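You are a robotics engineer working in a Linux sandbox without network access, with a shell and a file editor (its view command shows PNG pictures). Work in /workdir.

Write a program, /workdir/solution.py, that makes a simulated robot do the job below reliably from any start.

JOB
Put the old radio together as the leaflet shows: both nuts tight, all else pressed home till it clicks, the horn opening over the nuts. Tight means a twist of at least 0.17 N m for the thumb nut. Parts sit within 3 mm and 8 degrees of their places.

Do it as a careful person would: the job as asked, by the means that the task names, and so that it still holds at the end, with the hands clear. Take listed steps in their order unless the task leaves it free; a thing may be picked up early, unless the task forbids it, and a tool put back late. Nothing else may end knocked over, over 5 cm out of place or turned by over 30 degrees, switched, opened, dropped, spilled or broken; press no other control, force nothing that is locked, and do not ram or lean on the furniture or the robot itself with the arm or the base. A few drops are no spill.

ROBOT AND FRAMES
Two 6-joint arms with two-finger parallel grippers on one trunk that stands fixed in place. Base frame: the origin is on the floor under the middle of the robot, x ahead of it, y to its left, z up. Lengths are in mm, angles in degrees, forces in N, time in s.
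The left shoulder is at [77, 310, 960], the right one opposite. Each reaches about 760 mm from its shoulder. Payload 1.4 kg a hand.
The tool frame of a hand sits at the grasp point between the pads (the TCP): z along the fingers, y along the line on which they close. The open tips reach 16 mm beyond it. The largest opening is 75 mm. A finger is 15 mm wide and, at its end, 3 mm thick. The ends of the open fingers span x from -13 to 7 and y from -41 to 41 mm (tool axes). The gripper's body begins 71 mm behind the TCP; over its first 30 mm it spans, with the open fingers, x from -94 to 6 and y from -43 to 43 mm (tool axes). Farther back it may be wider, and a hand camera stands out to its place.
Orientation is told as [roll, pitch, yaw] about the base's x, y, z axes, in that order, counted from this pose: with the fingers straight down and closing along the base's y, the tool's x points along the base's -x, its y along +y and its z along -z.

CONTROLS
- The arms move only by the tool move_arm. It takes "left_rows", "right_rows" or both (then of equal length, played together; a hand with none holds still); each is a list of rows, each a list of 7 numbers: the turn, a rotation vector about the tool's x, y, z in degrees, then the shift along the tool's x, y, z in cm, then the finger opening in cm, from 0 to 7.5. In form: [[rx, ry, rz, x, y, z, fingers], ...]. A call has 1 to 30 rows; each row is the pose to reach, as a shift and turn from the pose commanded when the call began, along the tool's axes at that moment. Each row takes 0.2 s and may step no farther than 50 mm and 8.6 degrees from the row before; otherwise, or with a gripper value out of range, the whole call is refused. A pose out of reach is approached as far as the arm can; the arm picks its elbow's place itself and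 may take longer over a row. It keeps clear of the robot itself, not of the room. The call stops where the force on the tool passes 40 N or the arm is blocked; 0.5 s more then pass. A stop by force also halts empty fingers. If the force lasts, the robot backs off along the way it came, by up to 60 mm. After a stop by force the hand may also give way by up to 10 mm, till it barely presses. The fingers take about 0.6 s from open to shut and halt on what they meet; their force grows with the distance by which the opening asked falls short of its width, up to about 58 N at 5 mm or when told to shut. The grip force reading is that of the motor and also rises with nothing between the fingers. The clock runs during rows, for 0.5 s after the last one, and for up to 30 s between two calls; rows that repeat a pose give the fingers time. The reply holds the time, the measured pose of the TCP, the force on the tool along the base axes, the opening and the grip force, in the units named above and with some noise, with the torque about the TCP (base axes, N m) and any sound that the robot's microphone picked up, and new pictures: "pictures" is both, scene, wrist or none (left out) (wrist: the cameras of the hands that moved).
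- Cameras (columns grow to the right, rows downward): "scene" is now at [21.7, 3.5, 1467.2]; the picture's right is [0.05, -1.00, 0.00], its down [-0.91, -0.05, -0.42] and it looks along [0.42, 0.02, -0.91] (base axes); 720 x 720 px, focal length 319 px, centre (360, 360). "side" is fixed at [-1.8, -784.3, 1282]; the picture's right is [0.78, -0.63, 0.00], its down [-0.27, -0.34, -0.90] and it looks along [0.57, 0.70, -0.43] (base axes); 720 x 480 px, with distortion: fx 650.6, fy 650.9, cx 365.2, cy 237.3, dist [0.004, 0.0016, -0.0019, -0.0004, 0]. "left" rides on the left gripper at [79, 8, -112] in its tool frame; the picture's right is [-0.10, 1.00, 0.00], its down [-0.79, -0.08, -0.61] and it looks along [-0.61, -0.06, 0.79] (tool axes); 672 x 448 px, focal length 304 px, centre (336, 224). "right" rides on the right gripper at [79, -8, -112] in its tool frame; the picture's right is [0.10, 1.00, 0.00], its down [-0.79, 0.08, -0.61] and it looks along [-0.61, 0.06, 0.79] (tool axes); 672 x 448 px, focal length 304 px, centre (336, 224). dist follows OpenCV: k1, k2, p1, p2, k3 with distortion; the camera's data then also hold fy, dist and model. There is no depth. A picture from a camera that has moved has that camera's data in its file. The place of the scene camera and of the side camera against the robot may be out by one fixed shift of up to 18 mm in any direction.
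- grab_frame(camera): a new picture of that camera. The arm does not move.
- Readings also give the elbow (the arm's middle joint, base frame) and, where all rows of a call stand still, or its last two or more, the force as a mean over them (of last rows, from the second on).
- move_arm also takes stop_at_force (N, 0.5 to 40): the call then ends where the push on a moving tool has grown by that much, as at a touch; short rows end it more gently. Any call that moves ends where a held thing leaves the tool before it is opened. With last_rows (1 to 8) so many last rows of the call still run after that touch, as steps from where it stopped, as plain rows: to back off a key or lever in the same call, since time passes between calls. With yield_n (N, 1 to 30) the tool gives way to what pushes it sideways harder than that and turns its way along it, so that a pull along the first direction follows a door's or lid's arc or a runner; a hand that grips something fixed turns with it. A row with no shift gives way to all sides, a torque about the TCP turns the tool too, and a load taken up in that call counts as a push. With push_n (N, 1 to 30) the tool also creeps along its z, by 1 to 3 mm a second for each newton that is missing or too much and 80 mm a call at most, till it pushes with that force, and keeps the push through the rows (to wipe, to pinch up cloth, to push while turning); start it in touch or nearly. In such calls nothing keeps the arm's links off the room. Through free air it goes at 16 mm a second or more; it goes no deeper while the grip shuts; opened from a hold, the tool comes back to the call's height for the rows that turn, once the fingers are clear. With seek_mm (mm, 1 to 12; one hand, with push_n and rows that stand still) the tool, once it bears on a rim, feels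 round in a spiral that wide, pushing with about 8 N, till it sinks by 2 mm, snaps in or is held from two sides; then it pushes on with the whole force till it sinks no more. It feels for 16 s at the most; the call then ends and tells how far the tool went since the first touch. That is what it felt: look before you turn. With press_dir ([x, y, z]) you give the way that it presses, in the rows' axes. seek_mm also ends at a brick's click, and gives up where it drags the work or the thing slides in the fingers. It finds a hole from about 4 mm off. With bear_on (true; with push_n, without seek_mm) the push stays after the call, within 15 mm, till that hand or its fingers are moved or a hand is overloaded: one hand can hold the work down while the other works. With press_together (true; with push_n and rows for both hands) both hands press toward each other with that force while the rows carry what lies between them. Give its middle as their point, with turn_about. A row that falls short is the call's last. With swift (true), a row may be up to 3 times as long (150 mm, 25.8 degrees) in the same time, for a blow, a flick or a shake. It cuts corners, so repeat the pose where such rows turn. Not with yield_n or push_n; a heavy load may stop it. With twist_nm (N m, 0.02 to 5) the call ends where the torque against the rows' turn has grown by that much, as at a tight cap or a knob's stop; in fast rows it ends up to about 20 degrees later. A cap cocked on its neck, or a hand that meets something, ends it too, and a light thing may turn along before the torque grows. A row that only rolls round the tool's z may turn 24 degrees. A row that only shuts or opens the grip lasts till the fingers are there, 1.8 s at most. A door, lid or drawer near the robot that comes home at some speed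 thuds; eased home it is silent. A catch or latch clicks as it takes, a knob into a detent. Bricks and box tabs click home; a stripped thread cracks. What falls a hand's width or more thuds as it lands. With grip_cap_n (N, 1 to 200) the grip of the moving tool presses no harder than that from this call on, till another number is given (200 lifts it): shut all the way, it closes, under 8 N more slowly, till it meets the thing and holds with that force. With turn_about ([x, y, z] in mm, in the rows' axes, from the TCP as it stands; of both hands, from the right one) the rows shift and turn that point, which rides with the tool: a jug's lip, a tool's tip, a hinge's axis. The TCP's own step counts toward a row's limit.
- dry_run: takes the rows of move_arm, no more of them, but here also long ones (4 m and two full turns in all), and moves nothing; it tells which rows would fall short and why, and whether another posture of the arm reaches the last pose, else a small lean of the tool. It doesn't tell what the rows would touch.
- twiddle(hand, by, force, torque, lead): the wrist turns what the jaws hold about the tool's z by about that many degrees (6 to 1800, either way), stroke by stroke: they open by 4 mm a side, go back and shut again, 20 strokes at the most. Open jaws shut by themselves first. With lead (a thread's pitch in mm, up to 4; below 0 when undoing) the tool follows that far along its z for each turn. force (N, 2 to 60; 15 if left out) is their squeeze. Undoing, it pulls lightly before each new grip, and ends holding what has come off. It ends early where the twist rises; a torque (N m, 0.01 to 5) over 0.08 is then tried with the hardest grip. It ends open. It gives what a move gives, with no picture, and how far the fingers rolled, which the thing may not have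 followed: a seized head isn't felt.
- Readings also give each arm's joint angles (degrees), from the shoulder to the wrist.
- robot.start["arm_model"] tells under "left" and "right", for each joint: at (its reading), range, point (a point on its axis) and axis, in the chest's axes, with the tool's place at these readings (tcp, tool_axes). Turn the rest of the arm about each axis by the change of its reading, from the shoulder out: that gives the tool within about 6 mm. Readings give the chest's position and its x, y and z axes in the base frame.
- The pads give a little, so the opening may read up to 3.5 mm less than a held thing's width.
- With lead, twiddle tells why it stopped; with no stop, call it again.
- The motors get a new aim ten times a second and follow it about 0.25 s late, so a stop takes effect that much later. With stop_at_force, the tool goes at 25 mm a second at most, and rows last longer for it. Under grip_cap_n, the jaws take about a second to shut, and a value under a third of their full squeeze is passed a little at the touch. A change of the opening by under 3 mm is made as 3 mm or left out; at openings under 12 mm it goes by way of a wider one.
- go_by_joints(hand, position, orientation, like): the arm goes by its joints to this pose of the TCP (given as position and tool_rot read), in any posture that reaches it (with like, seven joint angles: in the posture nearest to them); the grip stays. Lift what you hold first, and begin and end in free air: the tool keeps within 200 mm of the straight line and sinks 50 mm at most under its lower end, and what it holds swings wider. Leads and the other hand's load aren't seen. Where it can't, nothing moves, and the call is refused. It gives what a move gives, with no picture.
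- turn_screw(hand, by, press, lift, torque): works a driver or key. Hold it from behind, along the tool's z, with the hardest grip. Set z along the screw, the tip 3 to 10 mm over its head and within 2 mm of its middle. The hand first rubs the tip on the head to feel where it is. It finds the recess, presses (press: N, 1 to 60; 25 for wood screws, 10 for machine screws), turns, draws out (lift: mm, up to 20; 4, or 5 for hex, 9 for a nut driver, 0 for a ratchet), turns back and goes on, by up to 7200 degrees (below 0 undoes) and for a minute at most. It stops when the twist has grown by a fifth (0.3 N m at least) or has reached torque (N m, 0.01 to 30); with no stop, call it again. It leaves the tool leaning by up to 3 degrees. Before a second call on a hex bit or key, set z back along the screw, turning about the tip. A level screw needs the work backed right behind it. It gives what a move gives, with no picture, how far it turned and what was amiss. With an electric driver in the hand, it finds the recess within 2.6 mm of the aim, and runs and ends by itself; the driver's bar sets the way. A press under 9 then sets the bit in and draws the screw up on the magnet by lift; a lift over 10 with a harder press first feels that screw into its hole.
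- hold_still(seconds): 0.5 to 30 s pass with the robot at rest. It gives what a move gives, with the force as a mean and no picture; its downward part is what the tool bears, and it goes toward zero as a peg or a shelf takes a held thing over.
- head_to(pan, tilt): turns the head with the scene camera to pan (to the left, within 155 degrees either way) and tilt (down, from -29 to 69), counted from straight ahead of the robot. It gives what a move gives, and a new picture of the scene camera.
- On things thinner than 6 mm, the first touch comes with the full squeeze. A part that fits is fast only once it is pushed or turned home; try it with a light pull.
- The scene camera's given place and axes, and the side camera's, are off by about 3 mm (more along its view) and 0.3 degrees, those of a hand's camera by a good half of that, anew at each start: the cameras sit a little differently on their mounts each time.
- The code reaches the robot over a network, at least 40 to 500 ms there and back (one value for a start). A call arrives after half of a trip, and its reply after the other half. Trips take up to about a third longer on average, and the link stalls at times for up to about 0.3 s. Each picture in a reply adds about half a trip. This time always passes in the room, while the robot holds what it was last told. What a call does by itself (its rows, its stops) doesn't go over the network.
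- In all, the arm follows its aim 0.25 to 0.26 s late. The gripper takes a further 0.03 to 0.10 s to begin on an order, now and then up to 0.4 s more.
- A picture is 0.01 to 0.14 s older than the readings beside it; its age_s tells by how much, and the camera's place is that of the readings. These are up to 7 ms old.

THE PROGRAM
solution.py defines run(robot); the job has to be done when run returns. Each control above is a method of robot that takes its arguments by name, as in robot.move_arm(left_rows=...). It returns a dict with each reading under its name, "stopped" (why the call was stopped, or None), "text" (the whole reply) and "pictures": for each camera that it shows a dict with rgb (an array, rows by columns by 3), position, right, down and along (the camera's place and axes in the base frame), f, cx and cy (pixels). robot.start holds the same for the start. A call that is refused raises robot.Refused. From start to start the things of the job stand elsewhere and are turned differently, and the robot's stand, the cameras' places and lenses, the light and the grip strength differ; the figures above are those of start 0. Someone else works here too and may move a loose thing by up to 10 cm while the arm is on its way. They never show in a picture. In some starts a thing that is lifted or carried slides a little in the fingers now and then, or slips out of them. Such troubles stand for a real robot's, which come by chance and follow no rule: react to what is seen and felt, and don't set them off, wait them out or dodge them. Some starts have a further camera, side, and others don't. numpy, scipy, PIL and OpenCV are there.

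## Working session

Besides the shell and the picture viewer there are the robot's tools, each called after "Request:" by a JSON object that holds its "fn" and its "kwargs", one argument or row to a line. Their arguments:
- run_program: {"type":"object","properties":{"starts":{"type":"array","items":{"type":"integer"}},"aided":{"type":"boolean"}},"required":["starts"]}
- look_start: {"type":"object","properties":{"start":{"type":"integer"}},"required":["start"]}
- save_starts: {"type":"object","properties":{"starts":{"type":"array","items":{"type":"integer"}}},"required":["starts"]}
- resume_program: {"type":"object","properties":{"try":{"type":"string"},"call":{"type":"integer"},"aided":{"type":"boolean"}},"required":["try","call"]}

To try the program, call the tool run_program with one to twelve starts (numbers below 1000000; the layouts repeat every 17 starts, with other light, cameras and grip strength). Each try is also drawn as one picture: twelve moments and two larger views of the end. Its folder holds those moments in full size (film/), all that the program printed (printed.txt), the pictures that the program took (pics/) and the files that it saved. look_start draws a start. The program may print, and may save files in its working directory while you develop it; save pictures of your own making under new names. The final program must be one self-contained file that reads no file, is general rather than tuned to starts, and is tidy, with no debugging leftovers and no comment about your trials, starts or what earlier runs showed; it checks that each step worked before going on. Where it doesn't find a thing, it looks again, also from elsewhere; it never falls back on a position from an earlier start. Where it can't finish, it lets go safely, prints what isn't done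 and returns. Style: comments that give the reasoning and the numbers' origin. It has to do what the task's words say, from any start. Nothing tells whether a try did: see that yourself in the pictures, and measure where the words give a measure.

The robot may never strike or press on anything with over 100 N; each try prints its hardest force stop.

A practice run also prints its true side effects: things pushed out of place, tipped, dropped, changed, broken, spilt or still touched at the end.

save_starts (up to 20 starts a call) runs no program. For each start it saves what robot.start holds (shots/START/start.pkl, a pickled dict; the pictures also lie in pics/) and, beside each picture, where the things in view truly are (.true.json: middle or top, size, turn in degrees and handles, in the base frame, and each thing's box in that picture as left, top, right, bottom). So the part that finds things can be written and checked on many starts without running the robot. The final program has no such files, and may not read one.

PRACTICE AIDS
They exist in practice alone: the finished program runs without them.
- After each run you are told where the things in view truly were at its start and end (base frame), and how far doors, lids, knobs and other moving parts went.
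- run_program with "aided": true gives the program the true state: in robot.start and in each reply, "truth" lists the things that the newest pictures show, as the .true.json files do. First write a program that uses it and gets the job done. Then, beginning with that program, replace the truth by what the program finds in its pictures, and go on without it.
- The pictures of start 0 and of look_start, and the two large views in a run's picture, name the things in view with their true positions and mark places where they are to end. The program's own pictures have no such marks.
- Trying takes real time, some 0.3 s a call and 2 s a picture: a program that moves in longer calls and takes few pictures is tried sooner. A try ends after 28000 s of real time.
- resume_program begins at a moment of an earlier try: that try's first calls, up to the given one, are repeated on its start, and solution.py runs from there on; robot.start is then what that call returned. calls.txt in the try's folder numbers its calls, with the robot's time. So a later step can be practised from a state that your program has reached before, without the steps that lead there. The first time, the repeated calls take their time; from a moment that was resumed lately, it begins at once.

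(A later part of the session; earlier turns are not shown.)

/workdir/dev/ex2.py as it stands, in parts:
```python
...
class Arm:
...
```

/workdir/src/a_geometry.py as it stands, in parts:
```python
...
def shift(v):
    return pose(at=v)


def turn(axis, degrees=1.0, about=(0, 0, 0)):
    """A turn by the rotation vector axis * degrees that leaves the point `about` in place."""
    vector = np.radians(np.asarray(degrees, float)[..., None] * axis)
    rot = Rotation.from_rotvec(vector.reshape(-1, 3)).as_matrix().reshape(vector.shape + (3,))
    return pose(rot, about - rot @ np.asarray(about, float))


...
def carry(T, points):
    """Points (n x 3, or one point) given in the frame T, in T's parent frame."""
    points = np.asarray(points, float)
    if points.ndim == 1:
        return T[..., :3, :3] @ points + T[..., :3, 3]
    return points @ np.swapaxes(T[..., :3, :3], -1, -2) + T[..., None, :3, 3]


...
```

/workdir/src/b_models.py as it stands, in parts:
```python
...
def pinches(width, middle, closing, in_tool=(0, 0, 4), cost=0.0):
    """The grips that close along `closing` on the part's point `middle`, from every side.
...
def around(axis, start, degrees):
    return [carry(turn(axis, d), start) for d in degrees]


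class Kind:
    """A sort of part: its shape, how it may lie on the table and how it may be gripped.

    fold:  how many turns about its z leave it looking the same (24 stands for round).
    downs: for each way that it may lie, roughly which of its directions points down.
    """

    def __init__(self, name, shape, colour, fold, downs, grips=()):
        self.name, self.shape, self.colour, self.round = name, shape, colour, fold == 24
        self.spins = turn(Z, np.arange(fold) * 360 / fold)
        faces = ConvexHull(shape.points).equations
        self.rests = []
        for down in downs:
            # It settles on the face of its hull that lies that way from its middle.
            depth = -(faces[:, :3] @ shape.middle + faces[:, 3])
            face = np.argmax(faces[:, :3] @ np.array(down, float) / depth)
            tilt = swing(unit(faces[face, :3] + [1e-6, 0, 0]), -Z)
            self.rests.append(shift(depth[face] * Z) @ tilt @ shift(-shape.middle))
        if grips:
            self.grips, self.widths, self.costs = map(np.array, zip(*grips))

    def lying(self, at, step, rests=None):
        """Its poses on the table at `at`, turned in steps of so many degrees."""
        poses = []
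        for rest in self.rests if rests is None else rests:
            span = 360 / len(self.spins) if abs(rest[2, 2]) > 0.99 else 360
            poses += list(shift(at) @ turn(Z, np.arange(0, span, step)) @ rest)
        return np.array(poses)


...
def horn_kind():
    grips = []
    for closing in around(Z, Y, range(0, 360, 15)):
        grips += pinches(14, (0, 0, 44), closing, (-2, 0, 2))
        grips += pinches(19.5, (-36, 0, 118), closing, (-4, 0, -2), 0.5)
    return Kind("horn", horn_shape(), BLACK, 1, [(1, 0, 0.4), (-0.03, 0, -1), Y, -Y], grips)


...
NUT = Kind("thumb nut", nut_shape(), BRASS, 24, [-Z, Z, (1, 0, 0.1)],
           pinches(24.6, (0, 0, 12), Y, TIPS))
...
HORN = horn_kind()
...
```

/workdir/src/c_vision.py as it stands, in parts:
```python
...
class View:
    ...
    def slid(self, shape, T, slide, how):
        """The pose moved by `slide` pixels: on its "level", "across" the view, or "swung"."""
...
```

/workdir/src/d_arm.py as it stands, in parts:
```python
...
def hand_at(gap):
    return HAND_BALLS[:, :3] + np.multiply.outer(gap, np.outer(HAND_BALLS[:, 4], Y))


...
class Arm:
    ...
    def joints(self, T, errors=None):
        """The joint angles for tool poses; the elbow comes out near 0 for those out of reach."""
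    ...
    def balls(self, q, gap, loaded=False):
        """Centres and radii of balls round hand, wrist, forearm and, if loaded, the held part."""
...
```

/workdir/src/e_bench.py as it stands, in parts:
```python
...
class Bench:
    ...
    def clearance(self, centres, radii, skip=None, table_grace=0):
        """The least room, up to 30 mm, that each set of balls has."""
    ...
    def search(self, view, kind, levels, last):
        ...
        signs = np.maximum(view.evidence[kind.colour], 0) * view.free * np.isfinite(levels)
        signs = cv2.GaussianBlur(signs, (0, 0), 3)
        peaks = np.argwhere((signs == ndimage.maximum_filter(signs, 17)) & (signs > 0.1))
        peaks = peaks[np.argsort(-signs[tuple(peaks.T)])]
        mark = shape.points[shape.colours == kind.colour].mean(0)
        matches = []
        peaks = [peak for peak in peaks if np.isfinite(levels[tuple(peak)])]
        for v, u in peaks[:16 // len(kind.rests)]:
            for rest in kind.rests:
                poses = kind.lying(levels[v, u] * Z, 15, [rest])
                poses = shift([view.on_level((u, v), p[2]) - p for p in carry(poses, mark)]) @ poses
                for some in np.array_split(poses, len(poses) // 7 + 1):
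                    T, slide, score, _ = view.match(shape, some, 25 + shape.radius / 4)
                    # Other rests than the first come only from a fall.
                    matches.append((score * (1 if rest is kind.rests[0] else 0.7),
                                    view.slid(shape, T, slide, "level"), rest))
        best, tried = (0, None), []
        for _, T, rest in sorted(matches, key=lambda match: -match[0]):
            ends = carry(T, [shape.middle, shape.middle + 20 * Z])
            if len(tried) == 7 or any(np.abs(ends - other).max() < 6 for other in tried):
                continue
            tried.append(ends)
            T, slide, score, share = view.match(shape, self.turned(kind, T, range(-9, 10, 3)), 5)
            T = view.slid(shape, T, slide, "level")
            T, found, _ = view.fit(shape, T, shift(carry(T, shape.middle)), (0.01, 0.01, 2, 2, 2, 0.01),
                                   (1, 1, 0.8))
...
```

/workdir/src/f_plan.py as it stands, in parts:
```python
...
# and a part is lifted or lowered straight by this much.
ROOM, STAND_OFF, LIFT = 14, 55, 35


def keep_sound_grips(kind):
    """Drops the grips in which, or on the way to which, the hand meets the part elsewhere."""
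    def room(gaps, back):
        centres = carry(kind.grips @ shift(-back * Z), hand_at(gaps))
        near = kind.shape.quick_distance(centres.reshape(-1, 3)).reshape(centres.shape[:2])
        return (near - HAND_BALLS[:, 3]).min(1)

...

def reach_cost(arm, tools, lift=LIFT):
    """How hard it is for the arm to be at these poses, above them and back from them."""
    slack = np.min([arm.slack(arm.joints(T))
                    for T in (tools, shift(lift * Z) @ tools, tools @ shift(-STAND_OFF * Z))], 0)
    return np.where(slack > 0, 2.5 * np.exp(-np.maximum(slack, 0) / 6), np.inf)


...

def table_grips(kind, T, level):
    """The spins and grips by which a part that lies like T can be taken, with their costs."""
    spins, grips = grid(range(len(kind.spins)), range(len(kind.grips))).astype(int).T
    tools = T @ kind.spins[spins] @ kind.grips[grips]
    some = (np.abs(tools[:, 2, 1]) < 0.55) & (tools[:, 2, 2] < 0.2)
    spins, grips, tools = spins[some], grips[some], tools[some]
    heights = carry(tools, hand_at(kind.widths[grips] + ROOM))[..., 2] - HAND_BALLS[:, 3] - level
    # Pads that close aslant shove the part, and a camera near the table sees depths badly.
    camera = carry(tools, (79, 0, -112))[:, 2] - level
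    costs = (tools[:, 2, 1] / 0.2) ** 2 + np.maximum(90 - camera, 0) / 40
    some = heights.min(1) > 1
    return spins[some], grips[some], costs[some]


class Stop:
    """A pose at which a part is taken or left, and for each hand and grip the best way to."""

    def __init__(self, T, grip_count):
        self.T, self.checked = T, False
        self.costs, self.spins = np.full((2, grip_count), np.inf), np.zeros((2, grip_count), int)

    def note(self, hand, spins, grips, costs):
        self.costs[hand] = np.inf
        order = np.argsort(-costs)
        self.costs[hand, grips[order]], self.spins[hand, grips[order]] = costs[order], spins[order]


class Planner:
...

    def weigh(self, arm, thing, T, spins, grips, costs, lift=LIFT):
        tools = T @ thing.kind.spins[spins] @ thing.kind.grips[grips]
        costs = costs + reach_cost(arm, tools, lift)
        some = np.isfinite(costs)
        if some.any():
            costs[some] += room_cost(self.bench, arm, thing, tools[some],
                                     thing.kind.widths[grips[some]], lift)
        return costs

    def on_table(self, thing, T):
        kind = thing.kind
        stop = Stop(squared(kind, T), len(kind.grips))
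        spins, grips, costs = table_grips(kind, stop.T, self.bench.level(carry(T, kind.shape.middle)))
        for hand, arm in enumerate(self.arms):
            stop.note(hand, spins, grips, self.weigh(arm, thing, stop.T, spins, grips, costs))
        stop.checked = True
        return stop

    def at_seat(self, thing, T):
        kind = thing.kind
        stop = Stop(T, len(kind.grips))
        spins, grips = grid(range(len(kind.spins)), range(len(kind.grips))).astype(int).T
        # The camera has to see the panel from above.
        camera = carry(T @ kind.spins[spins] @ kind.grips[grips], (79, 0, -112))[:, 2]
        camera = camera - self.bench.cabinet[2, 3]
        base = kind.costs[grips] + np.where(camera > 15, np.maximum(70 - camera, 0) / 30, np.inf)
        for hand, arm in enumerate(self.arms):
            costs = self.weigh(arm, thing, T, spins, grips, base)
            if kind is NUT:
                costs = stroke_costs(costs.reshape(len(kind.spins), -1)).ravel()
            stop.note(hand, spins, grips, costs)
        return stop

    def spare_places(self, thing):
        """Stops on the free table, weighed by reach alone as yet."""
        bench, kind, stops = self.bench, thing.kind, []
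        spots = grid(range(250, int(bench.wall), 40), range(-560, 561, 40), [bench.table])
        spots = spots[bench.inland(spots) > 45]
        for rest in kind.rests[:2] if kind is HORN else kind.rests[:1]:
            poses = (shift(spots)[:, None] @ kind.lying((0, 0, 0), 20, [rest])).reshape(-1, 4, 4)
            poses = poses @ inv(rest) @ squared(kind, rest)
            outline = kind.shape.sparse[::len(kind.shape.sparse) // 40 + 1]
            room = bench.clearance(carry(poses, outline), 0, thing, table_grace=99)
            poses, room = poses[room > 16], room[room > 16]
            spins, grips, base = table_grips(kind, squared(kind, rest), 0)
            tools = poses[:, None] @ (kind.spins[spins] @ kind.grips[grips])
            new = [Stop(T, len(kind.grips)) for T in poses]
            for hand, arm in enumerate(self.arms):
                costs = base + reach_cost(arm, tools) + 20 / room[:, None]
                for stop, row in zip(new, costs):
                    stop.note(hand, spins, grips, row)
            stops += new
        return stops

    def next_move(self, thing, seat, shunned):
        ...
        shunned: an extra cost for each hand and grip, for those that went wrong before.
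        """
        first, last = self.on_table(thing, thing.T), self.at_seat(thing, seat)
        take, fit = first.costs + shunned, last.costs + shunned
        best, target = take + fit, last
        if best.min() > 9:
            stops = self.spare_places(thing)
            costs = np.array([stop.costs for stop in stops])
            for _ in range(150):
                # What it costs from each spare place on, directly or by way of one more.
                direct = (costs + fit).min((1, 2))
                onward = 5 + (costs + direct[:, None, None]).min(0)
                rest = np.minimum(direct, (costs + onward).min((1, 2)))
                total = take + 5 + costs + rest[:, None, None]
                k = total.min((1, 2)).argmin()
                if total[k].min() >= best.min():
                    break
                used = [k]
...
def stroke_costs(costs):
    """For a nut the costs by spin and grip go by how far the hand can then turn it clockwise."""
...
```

```bash
cd /workdir; python - <<'EOF'
s=open('src/b_models.py').read()
s=s.replace('''        grips += pinches(19.5, (-36, 0, 118), closing, (-4, 0, -2), 0.5)
''','''        grips += pinches(19.5, (-36, 0, 118), closing, (-4, 0, -2), 1.0)
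    for closing in around(X, Y, (-30, -15, 0, 15, 30, 150, 165, 180, 195, 210)):
        grips += pinches(26, (-12, 0, 147), closing, (-2, 0, 2), 1.5)
''')
open('src/b_models.py','w').write(s)
s=open('src/f_plan.py').read()
a=s.index('def reach_cost');b=s.index('def table_grips')
s=s[:a]+'''def reach_cost(arm, tools, back=STAND_OFF):
    """How hard it is for the arm to be at these poses, above them and back from them."""
    slack = np.min([arm.slack(arm.joints(T))
                    for T in (tools, shift(LIFT * Z) @ tools, tools @ shift(-back * Z))], 0)
    return np.where(slack > 0, 2.5 * np.exp(-np.maximum(slack, 0) / 6), np.inf)


def room_cost(bench, arm, thing, tools, widths, room, back):
    """How near the hand comes to other things at these poses and on its way there and back."""
    stages = [(tools @ shift(-way * Z), widths + room, way / 8) for way in back * np.r_[0, 0.2, 0.5, 1]]
    stages += [(shift(way * Z) @ tools, widths, way / 8) for way in (0, LIFT / 2, LIFT)]
    near = np.min([bench.clearance(*arm.balls(arm.joints(T), gap), thing, table_grace=1) - spare
                   for T, gap, spare in stages], 0)
    return np.where(near > 1, 8 / np.maximum(near, 1), np.inf)


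'''+s[b:]
a=s.index('    def weigh(');b=s.index('    def on_table')
s=s[:a]+'''    def weigh(self, arm, thing, T, spins, grips, costs, room=ROOM, back=STAND_OFF):
        tools = T @ thing.kind.spins[spins] @ thing.kind.grips[grips]
        costs = costs + reach_cost(arm, tools, back)
        some = np.isfinite(costs)
        if some.any():
            costs[some] += room_cost(self.bench, arm, thing, tools[some],
                                     thing.kind.widths[grips[some]], room, back)
        return costs

'''+s[b:]
s=s.replace('''            costs = self.weigh(arm, thing, T, spins, grips, base)
            if kind is NUT:
                costs = stroke_costs(costs.reshape(len(kind.spins), -1)).ravel()
''','''            if kind is NUT:
                costs = self.weigh(arm, thing, T, spins, grips, base, RELEASE, 0)
                costs = stroke_costs(costs.reshape(len(kind.spins), -1)).ravel()
            else:
                costs = self.weigh(arm, thing, T, spins, grips, base, RELEASE, 30)
''')
s=s.replace('''ROOM, STAND_OFF, LIFT = 14, 55, 35
''','''ROOM, STAND_OFF, LIFT = 14, 55, 35
# To let go of a part that sits in its place, less will do.
RELEASE = 6
''')
open('src/f_plan.py','w').write(s)
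EOF
time python dev/t9.py | sed 's/ [0-9.]*s\]/]/g'
```

```text
{'link': 31, 'thumb nut': 36, 'brown knob': 16, 'cream knob': 22, 'red valve': 87, 'silver valve': 87, 'gold valve': 87, 'green coil': 196, 'blue coil': 196, 'horn': 371}
_start10 cab [540.49   9.32]
  link         NONE take inf fit 1.2
  thumb nut    [R w25 +10>+10 c4.7(1.5,3.2)]
  thumb nut    [R w25 +20>+20 c5.0(1.6,3.5)]
  brown knob   [R w25 -40>-40 c2.5(1.1,1.4)]
  cream knob   [R w25 -20>-20 c2.4(1.1,1.4)]
  red valve    [L w33 +35>-50 c3.5(2.2,1.3)]
  silver valve [L w22 -21>+70 c6.4(2.8,3.6)]
  gold valve   [L w22 +15>+15 c8.8(0.9,0.6)] [R w33 -35>+50 c2.2(1.1,1.2)]
  silver valve [L w22 -25>+60 c3.0(0.6,2.4)]
  green coil   [L w51 +31>-60 c3.5(3.1,0.4)]
  blue coil    NONE take 2.9 fit 0.4
  horn         [R w20 +42>-50 c9.2(2.0,0.5)] [R w14 -50>-50 c1.3(0.6,0.7)]

_start15 cab [536.38  57.17]
  link         [R w14 +20>+20 c2.7(1.4,1.2)]
  thumb nut    [R w25 +20>+20 c5.0(1.6,3.5)]
  thumb nut    [R w25 +20>+20 c5.0(1.6,3.5)]
  brown knob   [L w25 +0>+0 c2.3(1.0,1.3)]
  cream knob   NONE take inf fit 1.3
  red valve    [L w22 +35>+35 c9.4(1.0,1.1)] [L w33 -35>+50 c2.2(1.1,1.1)]
  silver valve [L w22 +15>+15 c8.5(0.6,0.6)] [L w33 -35>+50 c2.2(1.1,1.2)]
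  gold valve   [L w33 -35>+50 c2.3(1.2,1.2)]
  silver valve [L w22 -25>+60 c3.6(1.2,2.3)]
  green coil   NONE take 2.0 fit 0.3
  blue coil    NONE take 3.3 fit 0.4
  horn         [R w20 -10>+80 c9.1(0.9,1.4)] [R w14 -50>-50 c1.3(0.5,0.8)]

_start17 cab [591.11 -35.85]
  link         [R w16 +20>+20 c2.7(1.4,1.2)]
  thumb nut    [R w25 +20>+20 c5.1(1.6,3.5)]
  thumb nut    [R w25 +20>+20 c5.0(1.6,3.5)]
  brown knob   [R w25 +30>+30 c2.8(1.4,1.4)]
  cream knob   [R w25 -30>-30 c2.5(1.1,1.4)]
  red valve    [R w22 -21>+70 c6.5(2.7,3.8)]
  silver valve [L w22 +5>+5 c8.5(0.6,0.6)] [L w33 -35>+50 c2.2(1.1,1.2)]
  gold valve   [L w22 +15>+15 c8.5(0.6,0.6)] [R w33 -35>+50 c2.3(1.1,1.2)]
  silver valve [L w22 +25>+25 c8.5(0.6,0.6)] [R w33 -35>+50 c2.2(1.1,1.2)]
  green coil   NONE take inf fit 0.4
  blue coil    [L w51 -41>+50 c4.0(2.9,1.2)]
  horn         NONE take 0.7 fit 3.5

_start18 cab [528.13 -47.62]
  link         NONE take inf fit 1.2
  thumb nut    [R w25 +0>+0 c4.6(1.3,3.3)]
  thumb nut    [R w25 +20>+20 c5.0(1.6,3.5)]
  brown knob   [R w25 -30>-30 c2.4(1.1,1.3)]
  cream knob   [R w25 +10>+10 c2.4(1.1,1.3)]
  red valve    [L w26 +5>+5 c9.4(1.1,1.1)] [L w33 -35>+50 c2.2(1.1,1.1)]
  silver valve [L w22 -35>+50 c2.9(1.1,1.8)]
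  gold valve   NONE take inf fit 0.4
  silver valve [L w22 +35>+35 c9.6(1.2,1.0)] [R w33 -35>+50 c2.4(1.2,1.2)]
  green coil   [L w51 -41>+53 c4.2(3.2,1.0)]
  blue coil    NONE take 0.4 fit 0.3
  horn         [R w14 -50>-50 c1.2(0.5,0.7)]

_start20 cab [531.51 -28.76]
  link         [R w14 +10>+10 c2.6(1.4,1.2)]
  thumb nut    [R w25 +10>+10 c4.7(1.5,3.2)]
  thumb nut    [R w25 +40>+40 c7.4(2.5,4.9)]
  brown knob   [R w25 -40>-40 c2.4(1.1,1.4)]
  cream knob   [R w25 +0>-0 c2.4(1.0,1.4)]
  red valve    [L w33 +25>-60 c2.2(1.7,0.6)]
  silver valve [L w22 -15>+70 c4.7(1.1,3.6)]
  gold valve   [R w22 +35>-50 c3.8(1.3,2.6)]
  silver valve [L w22 +15>+15 c8.5(0.6,0.6)] [R w33 -35>+50 c2.2(1.1,1.2)]
  green coil   [L w51 +21>-71 c4.3(2.6,1.8)]
  blue coil    NONE take 1.9 fit 0.3
  horn         [R w26 +30>+30 c2.4(0.3,2.0)]

_start19 cab [531.05  32.84]
  link         [L w16 +20>+20 c2.8(1.4,1.3)]
  thumb nut    [L w25 +30>+30 c5.7(1.9,3.8)]
  thumb nut    [L w25 +50>+50 c8.6(4.1,4.4)]
  brown knob   [R w25 +30>+30 c3.1(1.4,1.7)]
  cream knob   [R w25 +40>+40 c3.8(2.0,1.9)]
  red valve    [L w33 +40>+40 c0.8(0.4,0.4)]
  silver valve [L w22 +25>+25 c8.5(0.6,0.6)] [L w33 -35>+50 c2.2(1.1,1.1)]
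  gold valve   [L w22 +15>+15 c8.5(0.6,0.6)] [L w33 -35>+50 c2.2(1.1,1.1)]
  silver valve [L w22 +15>+15 c8.5(0.6,0.6)] [L w33 -35>+50 c2.2(1.1,1.1)]
  green coil   NONE take inf fit 0.4
  blue coil    NONE take 2.2 fit 0.9
  horn         [R w20 -18>+80 c7.0(2.0,4.9)]

_start21 cab [594.46 -94.15]
  link         [R w16 +20>+20 c2.6(1.4,1.2)]
  thumb nut    [R w25 +20>+20 c5.0(1.6,3.5)]
  thumb nut    [R w25 +20>+20 c5.0(1.6,3.5)]
  brown knob   [R w25 -40>-40 c2.5(1.1,1.4)]
  cream knob   [R w25 +20>+20 c2.5(1.1,1.3)]
  red valve    [L w22 +15>+15 c8.5(0.6,0.6)] [L w33 -35>+50 c2.2(1.1,1.1)]
  silver valve [L w22 -21>+70 c6.5(3.0,3.6)]
  gold valve   [L w22 +25>+25 c8.5(0.6,0.6)] [R w33 -35>+50 c2.2(1.1,1.2)]
  silver valve [L w22 +35>+35 c9.5(1.2,1.0)] [R w33 -35>+50 c2.2(1.1,1.2)]
  green coil   NONE take 2.7 fit 0.6
  blue coil    [L w51 -41>+50 c4.2(2.9,1.3)]
  horn         NONE take 0.3 fit 2.5

_start22 cab [528.36 -90.85]
  link         [R w16 +20>+20 c3.1(1.9,1.2)]
  thumb nut    [R w25 -0>+0 c4.5(1.3,3.2)]
  thumb nut    [R w25 +20>+20 c5.0(1.6,3.5)]
  brown knob   [R w25 -40>-40 c2.3(1.1,1.3)]
  cream knob   [R w25 +0>-0 c2.3(1.0,1.2)]
  red valve    [L w33 +25>-60 c2.6(1.7,1.0)]
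  silver valve [L w22 -5>-5 c8.5(0.6,0.6)] [L w33 -35>+50 c2.2(1.1,1.2)]
  gold valve   [R w33 -35>+50 c2.4(1.2,1.2)]
  silver valve [L w22 +25>+25 c9.0(0.7,0.7)] [R w22 -35>+50 c2.6(0.8,1.8)]
  green coil   [L w51 +31>-60 c3.9(3.1,0.8)]
  blue coil    [L w51 -31>+60 c5.2(2.4,2.8)]
  horn         [R w26 +30>+30 c2.2(0.3,1.8)]

_start23 cab [535.04 -38.11]
  link         [R w14 +0>+0 c2.4(1.2,1.2)]
  thumb nut    [R w25 +10>+10 c4.7(1.5,3.2)]
  thumb nut    [R w25 +20>+20 c5.0(1.6,3.5)]
  brown knob   [R w25 +30>+30 c2.7(1.4,1.3)]
  cream knob   [R w25 -20>-20 c2.4(1.1,1.3)]
  red valve    [L w22 +28>-60 c4.8(2.9,1.9)]
  silver valve [L w22 -28>+60 c5.8(3.4,2.3)]
  gold valve   [L w33 -25>+60 c4.1(1.4,2.7)]
  silver valve [L w22 -35>+50 c2.5(0.6,1.9)]
  green coil   [L w51 +31>-62 c4.3(3.4,0.9)]
  blue coil    [L w51 -21>+75 c10.8(3.1,7.7)]
  horn         [R w26 +30>+30 c2.4(0.3,2.1)]

_start24 cab [585.83  23.25]
  link         [R w16 +20>+20 c2.7(1.4,1.3)]
  thumb nut    [R w25 +30>+30 c5.5(1.9,3.5)]
  thumb nut    [R w25 +30>+30 c5.6(2.1,3.6)]
  brown knob   [L w25 -40>-40 c2.5(1.1,1.4)]
  cream knob   [R w25 +30>+30 c2.8(1.4,1.4)]
  red valve    [L w33 +35>-50 c3.5(2.2,1.3)]
  silver valve [L w22 -25>+60 c3.3(1.0,2.3)]
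  gold valve   [L w22 -5>-5 c8.5(0.6,0.6)] [L w33 -35>+50 c2.2(1.1,1.2)]
  silver valve [R w22 -21>+70 c6.3(2.7,3.6)]
  green coil   [L w51 +21>-70 c3.6(2.4,1.2)]
  blue coil    [L w51 -41>+50 c3.6(2.5,1.2)]
  horn         NONE take 0.4 fit inf

_start25 cab [542.82   4.  ]
  link         [R w16 +10>+10 c2.6(1.4,1.2)]
  thumb nut    [R w25 +10>+10 c4.7(1.5,3.2)]
  thumb nut    [R w25 +20>+20 c5.0(1.6,3.5)]
  brown knob   [R w25 -40>-40 c2.4(1.1,1.3)]
  cream knob   [R w25 +20>+20 c2.5(1.1,1.3)]
  red valve    [L w33 -25>+60 c3.3(1.4,1.9)]
  silver valve [R w33 -35>+50 c2.9(1.6,1.3)]
  gold valve   [L w22 +35>-50 c4.7(1.0,3.7)]
  silver valve [L w22 +15>+15 c8.5(0.6,0.6)] [R w33 -35>+50 c2.2(1.1,1.2)]
  green coil   [L w51 +21>-71 c4.4(2.6,1.8)]
  blue coil    [L w51 -31>+62 c6.5(2.5,3.9)]
  horn         [R w20 -18>+80 c10.4(2.1,1.4)] [R w14 -50>-50 c1.4(0.6,0.8)]

_start26 cab [526.8  -14.04]
  link         [R w14 +10>+10 c2.6(1.4,1.2)]
  thumb nut    [R w25 +10>+10 c4.7(1.5,3.2)]
  thumb nut    [R w25 +20>+20 c5.0(1.6,3.5)]
  brown knob   [R w25 -40>-40 c2.4(1.1,1.4)]
  cream knob   [R w25 -10>-10 c2.4(1.1,1.3)]
  red valve    [L w22 +25>+25 c8.5(0.6,0.6)] [L w33 -35>+50 c2.2(1.1,1.1)]
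  silver valve NONE take 0.6 fit 0.4
  gold valve   [L w22 -28>+60 c7.6(5.3,2.3)]
  silver valve [L w22 -37>+50 c4.5(2.7,1.8)]
  green coil   [L w51 +21>-71 c4.7(3.1,1.6)]
  blue coil    NONE take 2.8 fit 0.4
  horn         [R w14 -50>-50 c1.3(0.6,0.7)]

_start28 cab [581.03  63.4 ]
  link         [R w16 +20>+20 c2.9(1.4,1.4)]
  thumb nut    [R w25 +30>+30 c5.7(1.9,3.8)]
  thumb nut    NONE take 1.3 fit 3.6
  brown knob   [R w25 +40>+40 c3.8(2.0,1.8)]
  cream knob   NONE take inf fit 1.3
  red valve    [L w33 +25>-60 c2.8(1.7,1.1)]
  silver valve [L w22 -21>+70 c6.4(2.9,3.6)]
  gold valve   [L w22 +25>+25 c8.6(0.6,0.7)] [L w33 -35>+50 c2.3(1.1,1.2)]
  silver valve [L w33 -35>-35 c10.3(1.7,1.3)] [L w33 -35>+50 c2.3(1.1,1.2)]
  green coil   NONE take 4.4 fit 0.4
  blue coil    [L w51 -41>+50 c3.6(2.4,1.2)]
  horn         NONE take 2.0 fit inf

_start31 cab [542.81  55.19]
  link         NONE take inf fit 1.2
  thumb nut    [R w25 +20>+20 c5.1(1.6,3.5)]
  thumb nut    [R w25 +20>+20 c5.0(1.6,3.5)]
  brown knob   [L w25 -40>-40 c2.3(1.1,1.3)]
  cream knob   NONE take inf fit 1.3
  red valve    [L w22 +25>-60 c4.6(2.4,2.1)]
  silver valve [L w22 -25>+60 c3.3(1.0,2.3)]
  gold valve   [L w22 -15>+70 c4.8(1.2,3.6)]
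  silver valve [L w22 +21>+15 c10.7(2.8,0.6)] [L w33 -35>+50 c2.2(1.1,1.2)]
  green coil   [L w51 -31>+60 c4.6(2.9,1.7)]
  blue coil    NONE take 2.0 fit 0.4
  horn         [R w20 -18>+80 c10.1(2.1,1.3)] [R w14 -50>-50 c1.3(0.5,0.8)]

_start29 cab [532.83 -84.44]
  link         [R w14 -0>+0 c2.5(1.4,1.1)]
  thumb nut    [R w25 +0>+0 c4.6(1.3,3.2)]
  thumb nut    [R w25 +20>+20 c5.8(2.3,3.5)]
  brown knob   [R w25 -40>-40 c2.4(1.1,1.3)]
  cream knob   [R w25 +0>-0 c2.3(1.0,1.3)]
  red valve    [L w33 +25>-60 c2.6(1.7,0.9)]
  silver valve [L w22 +35>-50 c4.0(1.0,3.0)]
  gold valve   [L w22 +5>+5 c8.5(0.6,0.6)] [R w33 -35>+50 c2.2(1.1,1.2)]
  silver valve [L w22 +15>+15 c8.5(0.6,0.6)] [R w33 -35>+50 c2.2(1.1,1.2)]
  green coil   NONE take 1.9 fit 0.3
  blue coil    [L w51 -31>+60 c5.4(2.6,2.8)]
  horn         [R w14 +40>-50 c8.9(0.4,0.5)] [R w26 +30>+30 c2.4(0.5,1.9)]

_start33 cab [538.34  19.03]
  link         [R w16 +10>+10 c2.6(1.4,1.2)]
  thumb nut    [R w25 +10>+10 c4.7(1.5,3.2)]
  thumb nut    [R w25 +30>+30 c5.5(1.9,3.6)]
  brown knob   [R w25 +30>+30 c2.7(1.4,1.4)]
  cream knob   [R w25 -20>-20 c2.5(1.1,1.4)]
  red valve    [L w22 +35>+35 c9.8(1.5,1.1)] [L w33 -35>+50 c2.2(1.1,1.1)]
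  silver valve [L w33 -35>+50 c2.2(1.1,1.2)]
  gold valve   [L w22 +45>-40 c4.8(1.6,3.2)]
  silver valve [L w33 -35>+50 c2.5(1.4,1.2)]
  green coil   [L w51 -41>+53 c3.7(2.6,1.1)]
  blue coil    NONE take 2.1 fit 0.4
  horn         [R w14 -50>-50 c1.9(1.2,0.7)]

real	1m18.789s
user	2m22.220s
sys	0m4.289s
```

```bash
cd /workdir; cat > dev/t11.py <<'EOF'
exec(open('/workdir/dev/lib.py').read())
def TRACE(*a): pass
B=pickle.load(open('dev/benches.pkl','rb'))
class R: start=None
d=[d for d in B if d[-2:]==sys.argv[1]][0];n=11
b=Bench();b.cabinet,b.table,b.wall,b.rim,Ts=B[d]
for i,(th,T) in enumerate(zip(b.things,Ts)):
    if i<n: th.place=SEATS[i]
    else: th.T=T
arms=[Arm(R,'left'),Arm(R,'right')]
for a in arms: a.errors[8]=b.table-740
P=Planner(b,arms);th=b.things[n];k=th.kind;a=arms[1];T=b.cabinet@SEATS[n]
for g,G in enumerate(k.grips):
    t=T@G;q=a.joints(t);sl=[a.slack(a.joints(x)) for x in (t,shift(35*Z)@t,t@shift(-30*Z))]
    if sl[0]>-8: print(g,k.widths[g],'at',G[:3,3],'z',G[:3,2],'x',G[:3,0],'q',q.round(),np.array(sl),b.clearance(*a.balls(q,k.widths[g]+6),th))
EOF
python dev/t11.py 28 | cut -c1-200
```

```text
116 14.0 at [ 1.4  -0.81 41.68] z [-0.85  0.49  0.17] x [-0.15  0.09 -0.98] q [ 38.  84.  66. -85. -66. -23.] [ 3.27  4.9  -2.68] -47.863521872389924
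130 14.0 at [ 1.57 -0.42 41.68] z [-0.95  0.25  0.17] x [-0.17  0.04 -0.98] q [ 36.  75.  85. -85. -49. -12.] [ 2.68  5.32 -2.74] -47.86356558441605
146 14.0 at [ 1.62  0.   41.68] z [-0.98 -0.    0.17] x [-0.17 -0.   -0.98] q [ 32.  70.  96. -88. -31.  -6.] [-0.    3.13 -6.02] -47.86359010552326
164 14.0 at [ 1.57  0.42 41.68] z [-0.95 -0.25  0.17] x [-0.17 -0.04 -0.98] q [ 26.  68. 101. -90. -11.  -2.] [-1.93  1.44 -8.5 ] -47.86359376417829
180 14.0 at [ 1.4   0.81 41.68] z [-0.85 -0.49  0.17] x [-0.15 -0.09 -0.98] q [ 20.  68. 102. -90.  10.   2.] [-1.98  1.39 -8.57] -47.86357631157239
194 14.0 at [ 1.15  1.15 41.68] z [-0.7  -0.7   0.17] x [-0.12 -0.12 -0.98] q [ 15.  70.  96. -88.  30.   6.] [-0.14  3.01 -6.19] -47.86353893691421
205 14.0 at [ 0.81  1.4  41.68] z [-0.49 -0.85  0.17] x [-0.09 -0.15 -0.98] q [ 11.  74.  86. -85.  49.  12.] [ 2.56  5.23 -2.88] -47.863484187226845
216 14.0 at [ 0.42  1.57 41.68] z [-0.25 -0.95  0.17] x [-0.04 -0.17 -0.98] q [  8.  83.  67. -85.  65.  22.] [ 3.38  5.09 -2.48] -47.863415793585546
221 19.5 at [-36.84  -3.14 114.93] z [-0.24 -0.91  0.34] x [-0.09 -0.33 -0.94] q [  8.  92.  39. -85.  60.  39.] [ 3.27  3.68 -3.48] -8.297118780689797
230 14.0 at [-0.  2. 42.] z [ 0. -1.  0.] x [ 0. -0. -1.] q [  7.  80.  56. -46.  83.   0.] [-4.95 -4.95 -7.97] -27.99999502011724
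338 26.0 at [ -9.27   0.37 147.63] z [-0.5  -0.43 -0.75] x [ 0.87 -0.25 -0.43] q [17. 65. 25. 51. 16. 30.] [ -0.32 -25.76  11.74] 30.0
```

```bash
cd /workdir; python - <<'EOF'
s=open('src/b_models.py').read()
s=s.replace('''    for closing in around(X, Y, (-30, -15, 0, 15, 30, 150, 165, 180, 195, 210)):
''','''    for closing in around(X, Y, range(0, 360, 15)):
''')
s=s.replace('''    downs: for each way that it may lie, roughly which of its directions points down.
''','''    downs: for each way that it may lie, roughly which of its directions points down. The first
           so many are `usual`; the others come only from a fall.
''')
s=s.replace("def __init__(self, name, shape, colour, fold, downs, grips=()):","def __init__(self, name, shape, colour, fold, downs, grips=(), usual=1):")
s=s.replace("        self.spins = turn(Z, np.arange(fold) * 360 / fold)\n","        self.spins, self.usual = turn(Z, np.arange(fold) * 360 / fold), usual\n")
s=s.replace("(-0.03, 0, -1), Y, -Y], grips)","(-0.03, 0, -1), Y, -Y], grips, 2)")
open('src/b_models.py','w').write(s)
s=open('src/e_bench.py').read()
s=s.replace('''            for rest in kind.rests:
                poses = kind.lying(levels[v, u] * Z, 15, [rest])''','''            for k, rest in enumerate(kind.rests):
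                poses = kind.lying(levels[v, u] * Z, 15, [rest])''')
s=s.replace('''                    # Other rests than the first come only from a fall.
                    matches.append((score * (1 if rest is kind.rests[0] else 0.7),
                                    view.slid(shape, T, slide, "level"), rest))
''','''                    odds = 1 if k < kind.usual else 0.6
                    matches.append((score * odds, view.slid(shape, T, slide, "level"), odds))
''')
s=s.replace("for _, T, rest in sorted(matches","for _, T, odds in sorted(matches")
s=s.replace("(1 if rest is kind.rests[0] else 0.7)","odds")
open('src/e_bench.py','w').write(s)
s=open('src/f_plan.py').read()
s=s.replace("thing, table_grace=1) - spare","thing, table_grace) - spare")
s=s.replace("def room_cost(bench, arm, thing, tools, widths, room, back):","def room_cost(bench, arm, thing, tools, widths, room, back, table_grace):")
s=s.replace("thing.kind.widths[grips[some]], room, back)","thing.kind.widths[grips[some]], room, back, 30 * (room == ROOM))")
a=s.index('    some = (np.abs(tools[:, 2, 1])');b=s.index('class Stop')
s=s[:a]+'''    some = tools[:, 2, 2] < 0.2
    spins, grips, tools = spins[some], grips[some], tools[some]
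    heights = carry(tools, hand_at(kind.widths[grips] + ROOM))[..., 2] - HAND_BALLS[:, 3] - level
    height, camera = heights.min(1), carry(tools, (79, 0, -112))[:, 2] - level
    # Pads that close aslant shove the part, and a camera near the table sees depths badly.
    costs = (np.minimum((tools[:, 2, 1] / 0.2) ** 2, 2.5) + np.maximum(90 - camera, 0) / 40
             + 4 / np.maximum(height, 1))
    return spins[height > 1], grips[height > 1], costs[height > 1]


'''+s[b:]
s=s.replace('''        for rest in kind.rests[:2] if kind is HORN else kind.rests[:1]:
''','''        for rest in kind.rests[:kind.usual]:
''')
s=s.replace('''            tools = poses[:, None] @ (kind.spins[spins] @ kind.grips[grips])
''','''            least = np.full(len(kind.grips), np.inf)
            np.minimum.at(least, grips, base)
            spins, grips, base = [a[base < least[grips] + 0.3] for a in (spins, grips, base)]
            tools = poses[:, None] @ (kind.spins[spins] @ kind.grips[grips])
''')
s=s.replace("costs = base + reach_cost(arm, tools) + 20 / room[:, None]","costs = base + reach_cost(arm, tools) + 30 / room[:, None]")
s=s.replace('''            for _ in range(150):
''','''            for _ in range(200):
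''')
open('src/f_plan.py','w').write(s)
EOF
python dev/t6.py; time python dev/t9.py > /tmp/plan.txt; grep -E "cab|NONE|horn|coil" /tmp/plan.txt
```

```text
_start10 True 1.7 6.2  horn[-6.  1. -0.]
_start15 True 1.9 7.3 
_start17 True 1.2 6.1  coil holder[ -83. -621.    0.]
_start18 True 1.1 5.7  blue coil[  3.  -3. -10.]
_start19 True 1.1 5.9  red valve[ 33.  18. -26.] blue coil[24. -4. -0.]
_start20 True 1.1 6.0 
_start22 True 1.0 5.4  horn[ 4. -5. -0.]
_start21 True 1.3 7.2 
_start23 True 1.4 5.0 
_start24 True 1.2 6.0 
_start25 True 1.2 6.1 
_start26 True 1.2 6.2  horn[ 6. -3. -0.]
_start28 True 1.1 5.3  green coil[ 21. -14.  -7.]
_start29 True 1.0 5.4  horn[-6.  2. -0.]
_start31 True 1.1 5.4 
_start33 True 1.1 5.1  horn[ 7. -3. -0.]
{'link': 31, 'thumb nut': 36, 'brown knob': 16, 'cream knob': 22, 'red valve': 87, 'silver valve': 87, 'gold valve': 87, 'green coil': 196, 'blue coil': 196, 'horn': 465}
_start10 cab [540.49   9.32]
  green coil   [L w51 +31>-60 c3.2(2.7,0.4) 0.1s]
  blue coil    [L w51 -1>-1 c15.5(4.3,1.8) 0.7s] [L w51 -41>+50 c3.3(2.1,1.2) 0.1s]
  horn         [R w14 -90>-50 c9.6(8.9,0.7) 4.8s]
_start15 cab [536.38  57.17]
  green coil   [L w51 +9>+9 c12.6(1.8,1.7) 0.5s] [L w51 -41>+50 c2.8(2.1,0.7) 0.1s]
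  blue coil    [L w51 +19>+19 c16.4(4.5,2.3) 0.7s] [L w51 -41>+50 c3.3(2.1,1.2) 0.1s]
  horn         [R w20 -10>+80 c10.3(1.0,1.5) 4.7s] [R w14 -50>-50 c2.1(1.3,0.8) 0.1s]
_start18 cab [528.13 -47.62]
  gold valve   NONE take inf fit 0.4
  green coil   [L w51 -41>+53 c4.0(2.9,1.0) 0.1s]
  blue coil    [L w51 +9>+9 c13.2(1.9,1.7) 0.6s] [L w51 -41>+50 c3.3(2.1,1.2) 0.1s]
  horn         [R w14 -50>-50 c1.4(0.6,0.7) 0.0s]
_start17 cab [591.11 -35.85]
  green coil   NONE take inf fit 0.4
  blue coil    [L w51 -41>+50 c3.7(2.5,1.2) 0.1s]
  horn         [R w20 +76>-70 c17.4(3.7,1.7) 4.5s] [R w26 +52>+52 c5.7(3.7,2.0) 0.0s]
_start19 cab [531.05  32.84]
  green coil   NONE take inf fit 0.4
  blue coil    [R w51 -21>-21 c14.0(2.3,2.0) 0.6s] [R w51 -41>+50 c3.4(2.1,1.3) 0.1s]
  horn         [R w20 -18>+80 c7.0(2.1,4.9) 0.1s]
_start20 cab [531.51 -28.76]
  green coil   [L w51 +21>-71 c5.1(3.3,1.8) 0.1s]
  blue coil    [L w51 +1>+1 c13.9(2.7,1.6) 0.6s] [L w51 -41>+50 c3.3(2.1,1.2) 0.1s]
  horn         [R w26 +30>+30 c2.4(0.4,2.0) 0.0s]
_start22 cab [528.36 -90.85]
  green coil   [L w51 +31>-60 c3.6(2.7,0.8) 0.0s]
  blue coil    [L w51 -31>+62 c5.6(2.4,3.2) 0.1s]
  horn         [R w26 +30>+30 c2.2(0.4,1.8) 0.0s]
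_start23 cab [535.04 -38.11]
  green coil   [L w51 +21>-71 c4.0(2.3,1.7) 0.0s]
  blue coil    [L w51 -21>+75 c11.5(3.8,7.7) 0.5s]
  horn         [R w26 +30>+30 c2.4(0.4,2.1) 0.0s]
_start21 cab [594.46 -94.15]
  green coil   [L w51 +19>+19 c15.4(4.0,2.3) 0.4s] [L w51 -41>+50 c2.8(2.1,0.7) 0.1s]
  blue coil    [L w51 -41>+50 c3.8(2.6,1.3) 0.1s]
  horn         [R w20 +50>-40 c12.9(0.4,0.6) 4.0s] [R w26 +77>+77 c5.5(3.3,2.2) 0.0s]
_start24 cab [585.83  23.25]
  green coil   [L w51 +21>-70 c3.9(2.7,1.2) 0.1s]
  blue coil    [L w51 -41>+50 c3.3(2.2,1.2) 0.1s]
  horn         [R w20 -61>+80 c15.4(3.0,1.4) 4.6s] [R w26 +64>+64 c4.7(2.9,1.8) 0.0s]
_start25 cab [542.82   4.  ]
  green coil   [L w51 +21>-71 c5.0(3.2,1.8) 0.0s]
  blue coil    [L w51 -31>+62 c7.0(3.0,3.9) 0.1s]
  horn         [R w26 -40>+63 c11.2(0.6,2.9) 4.2s] [R w14 -50>-50 c1.4(0.6,0.8) 0.0s]
_start26 cab [526.8  -14.04]
  green coil   [L w51 +21>-71 c4.4(2.7,1.6) 0.0s]
  blue coil    [L w51 +19>+19 c15.5(3.6,2.3) 0.7s] [L w51 -41>+50 c3.3(2.1,1.2) 0.1s]
  horn         [R w14 -50>-50 c1.5(0.8,0.7) 0.0s]
_start28 cab [581.03  63.4 ]
  green coil   [L w51 +21>+21 c19.2(7.7,2.2) 0.6s] [L w51 -41>+50 c3.0(2.1,0.9) 0.0s]
  blue coil    [L w51 -41>+50 c3.3(2.1,1.2) 0.1s]
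  horn         [R w20 +77>-60 c14.8(3.1,0.5) 4.5s] [L w26 +77>+77 c4.8(2.9,1.9) 0.1s]
_start29 cab [532.83 -84.44]
  green coil   [R w51 +1>+1 c13.0(1.9,1.9) 0.9s] [L w51 -41>+50 c3.0(2.3,0.7) 0.1s]
  blue coil    [L w51 -31>+60 c5.1(2.3,2.8) 0.1s]
  horn         [R w20 +50>-40 c9.9(0.4,0.7) 3.7s] [R w26 +30>+30 c2.5(0.6,1.9) 0.1s]
_start33 cab [538.34  19.03]
  green coil   [L w51 -41>+53 c4.6(3.6,1.1) 0.1s]
  blue coil    [L w51 +11>+11 c13.6(2.3,1.8) 0.7s] [L w51 -41>+50 c3.3(2.1,1.2) 0.1s]
  horn         [R w14 -50>-50 c2.0(1.4,0.7) 0.0s]
_start31 cab [542.81  55.19]
  link         NONE take inf fit 1.2
  green coil   [L w51 -31>+60 c6.2(4.5,1.7) 0.1s]
  blue coil    [L w51 +9>+9 c13.0(1.7,1.7) 0.6s] [L w51 -41>+50 c3.3(2.1,1.2) 0.1s]
  horn         [R w26 -30>+69 c11.1(0.5,2.9) 4.2s] [R w14 -50>-50 c1.4(0.6,0.8) 0.0s]
real	0m43.799s
user	1m13.387s
sys	0m5.418s
```

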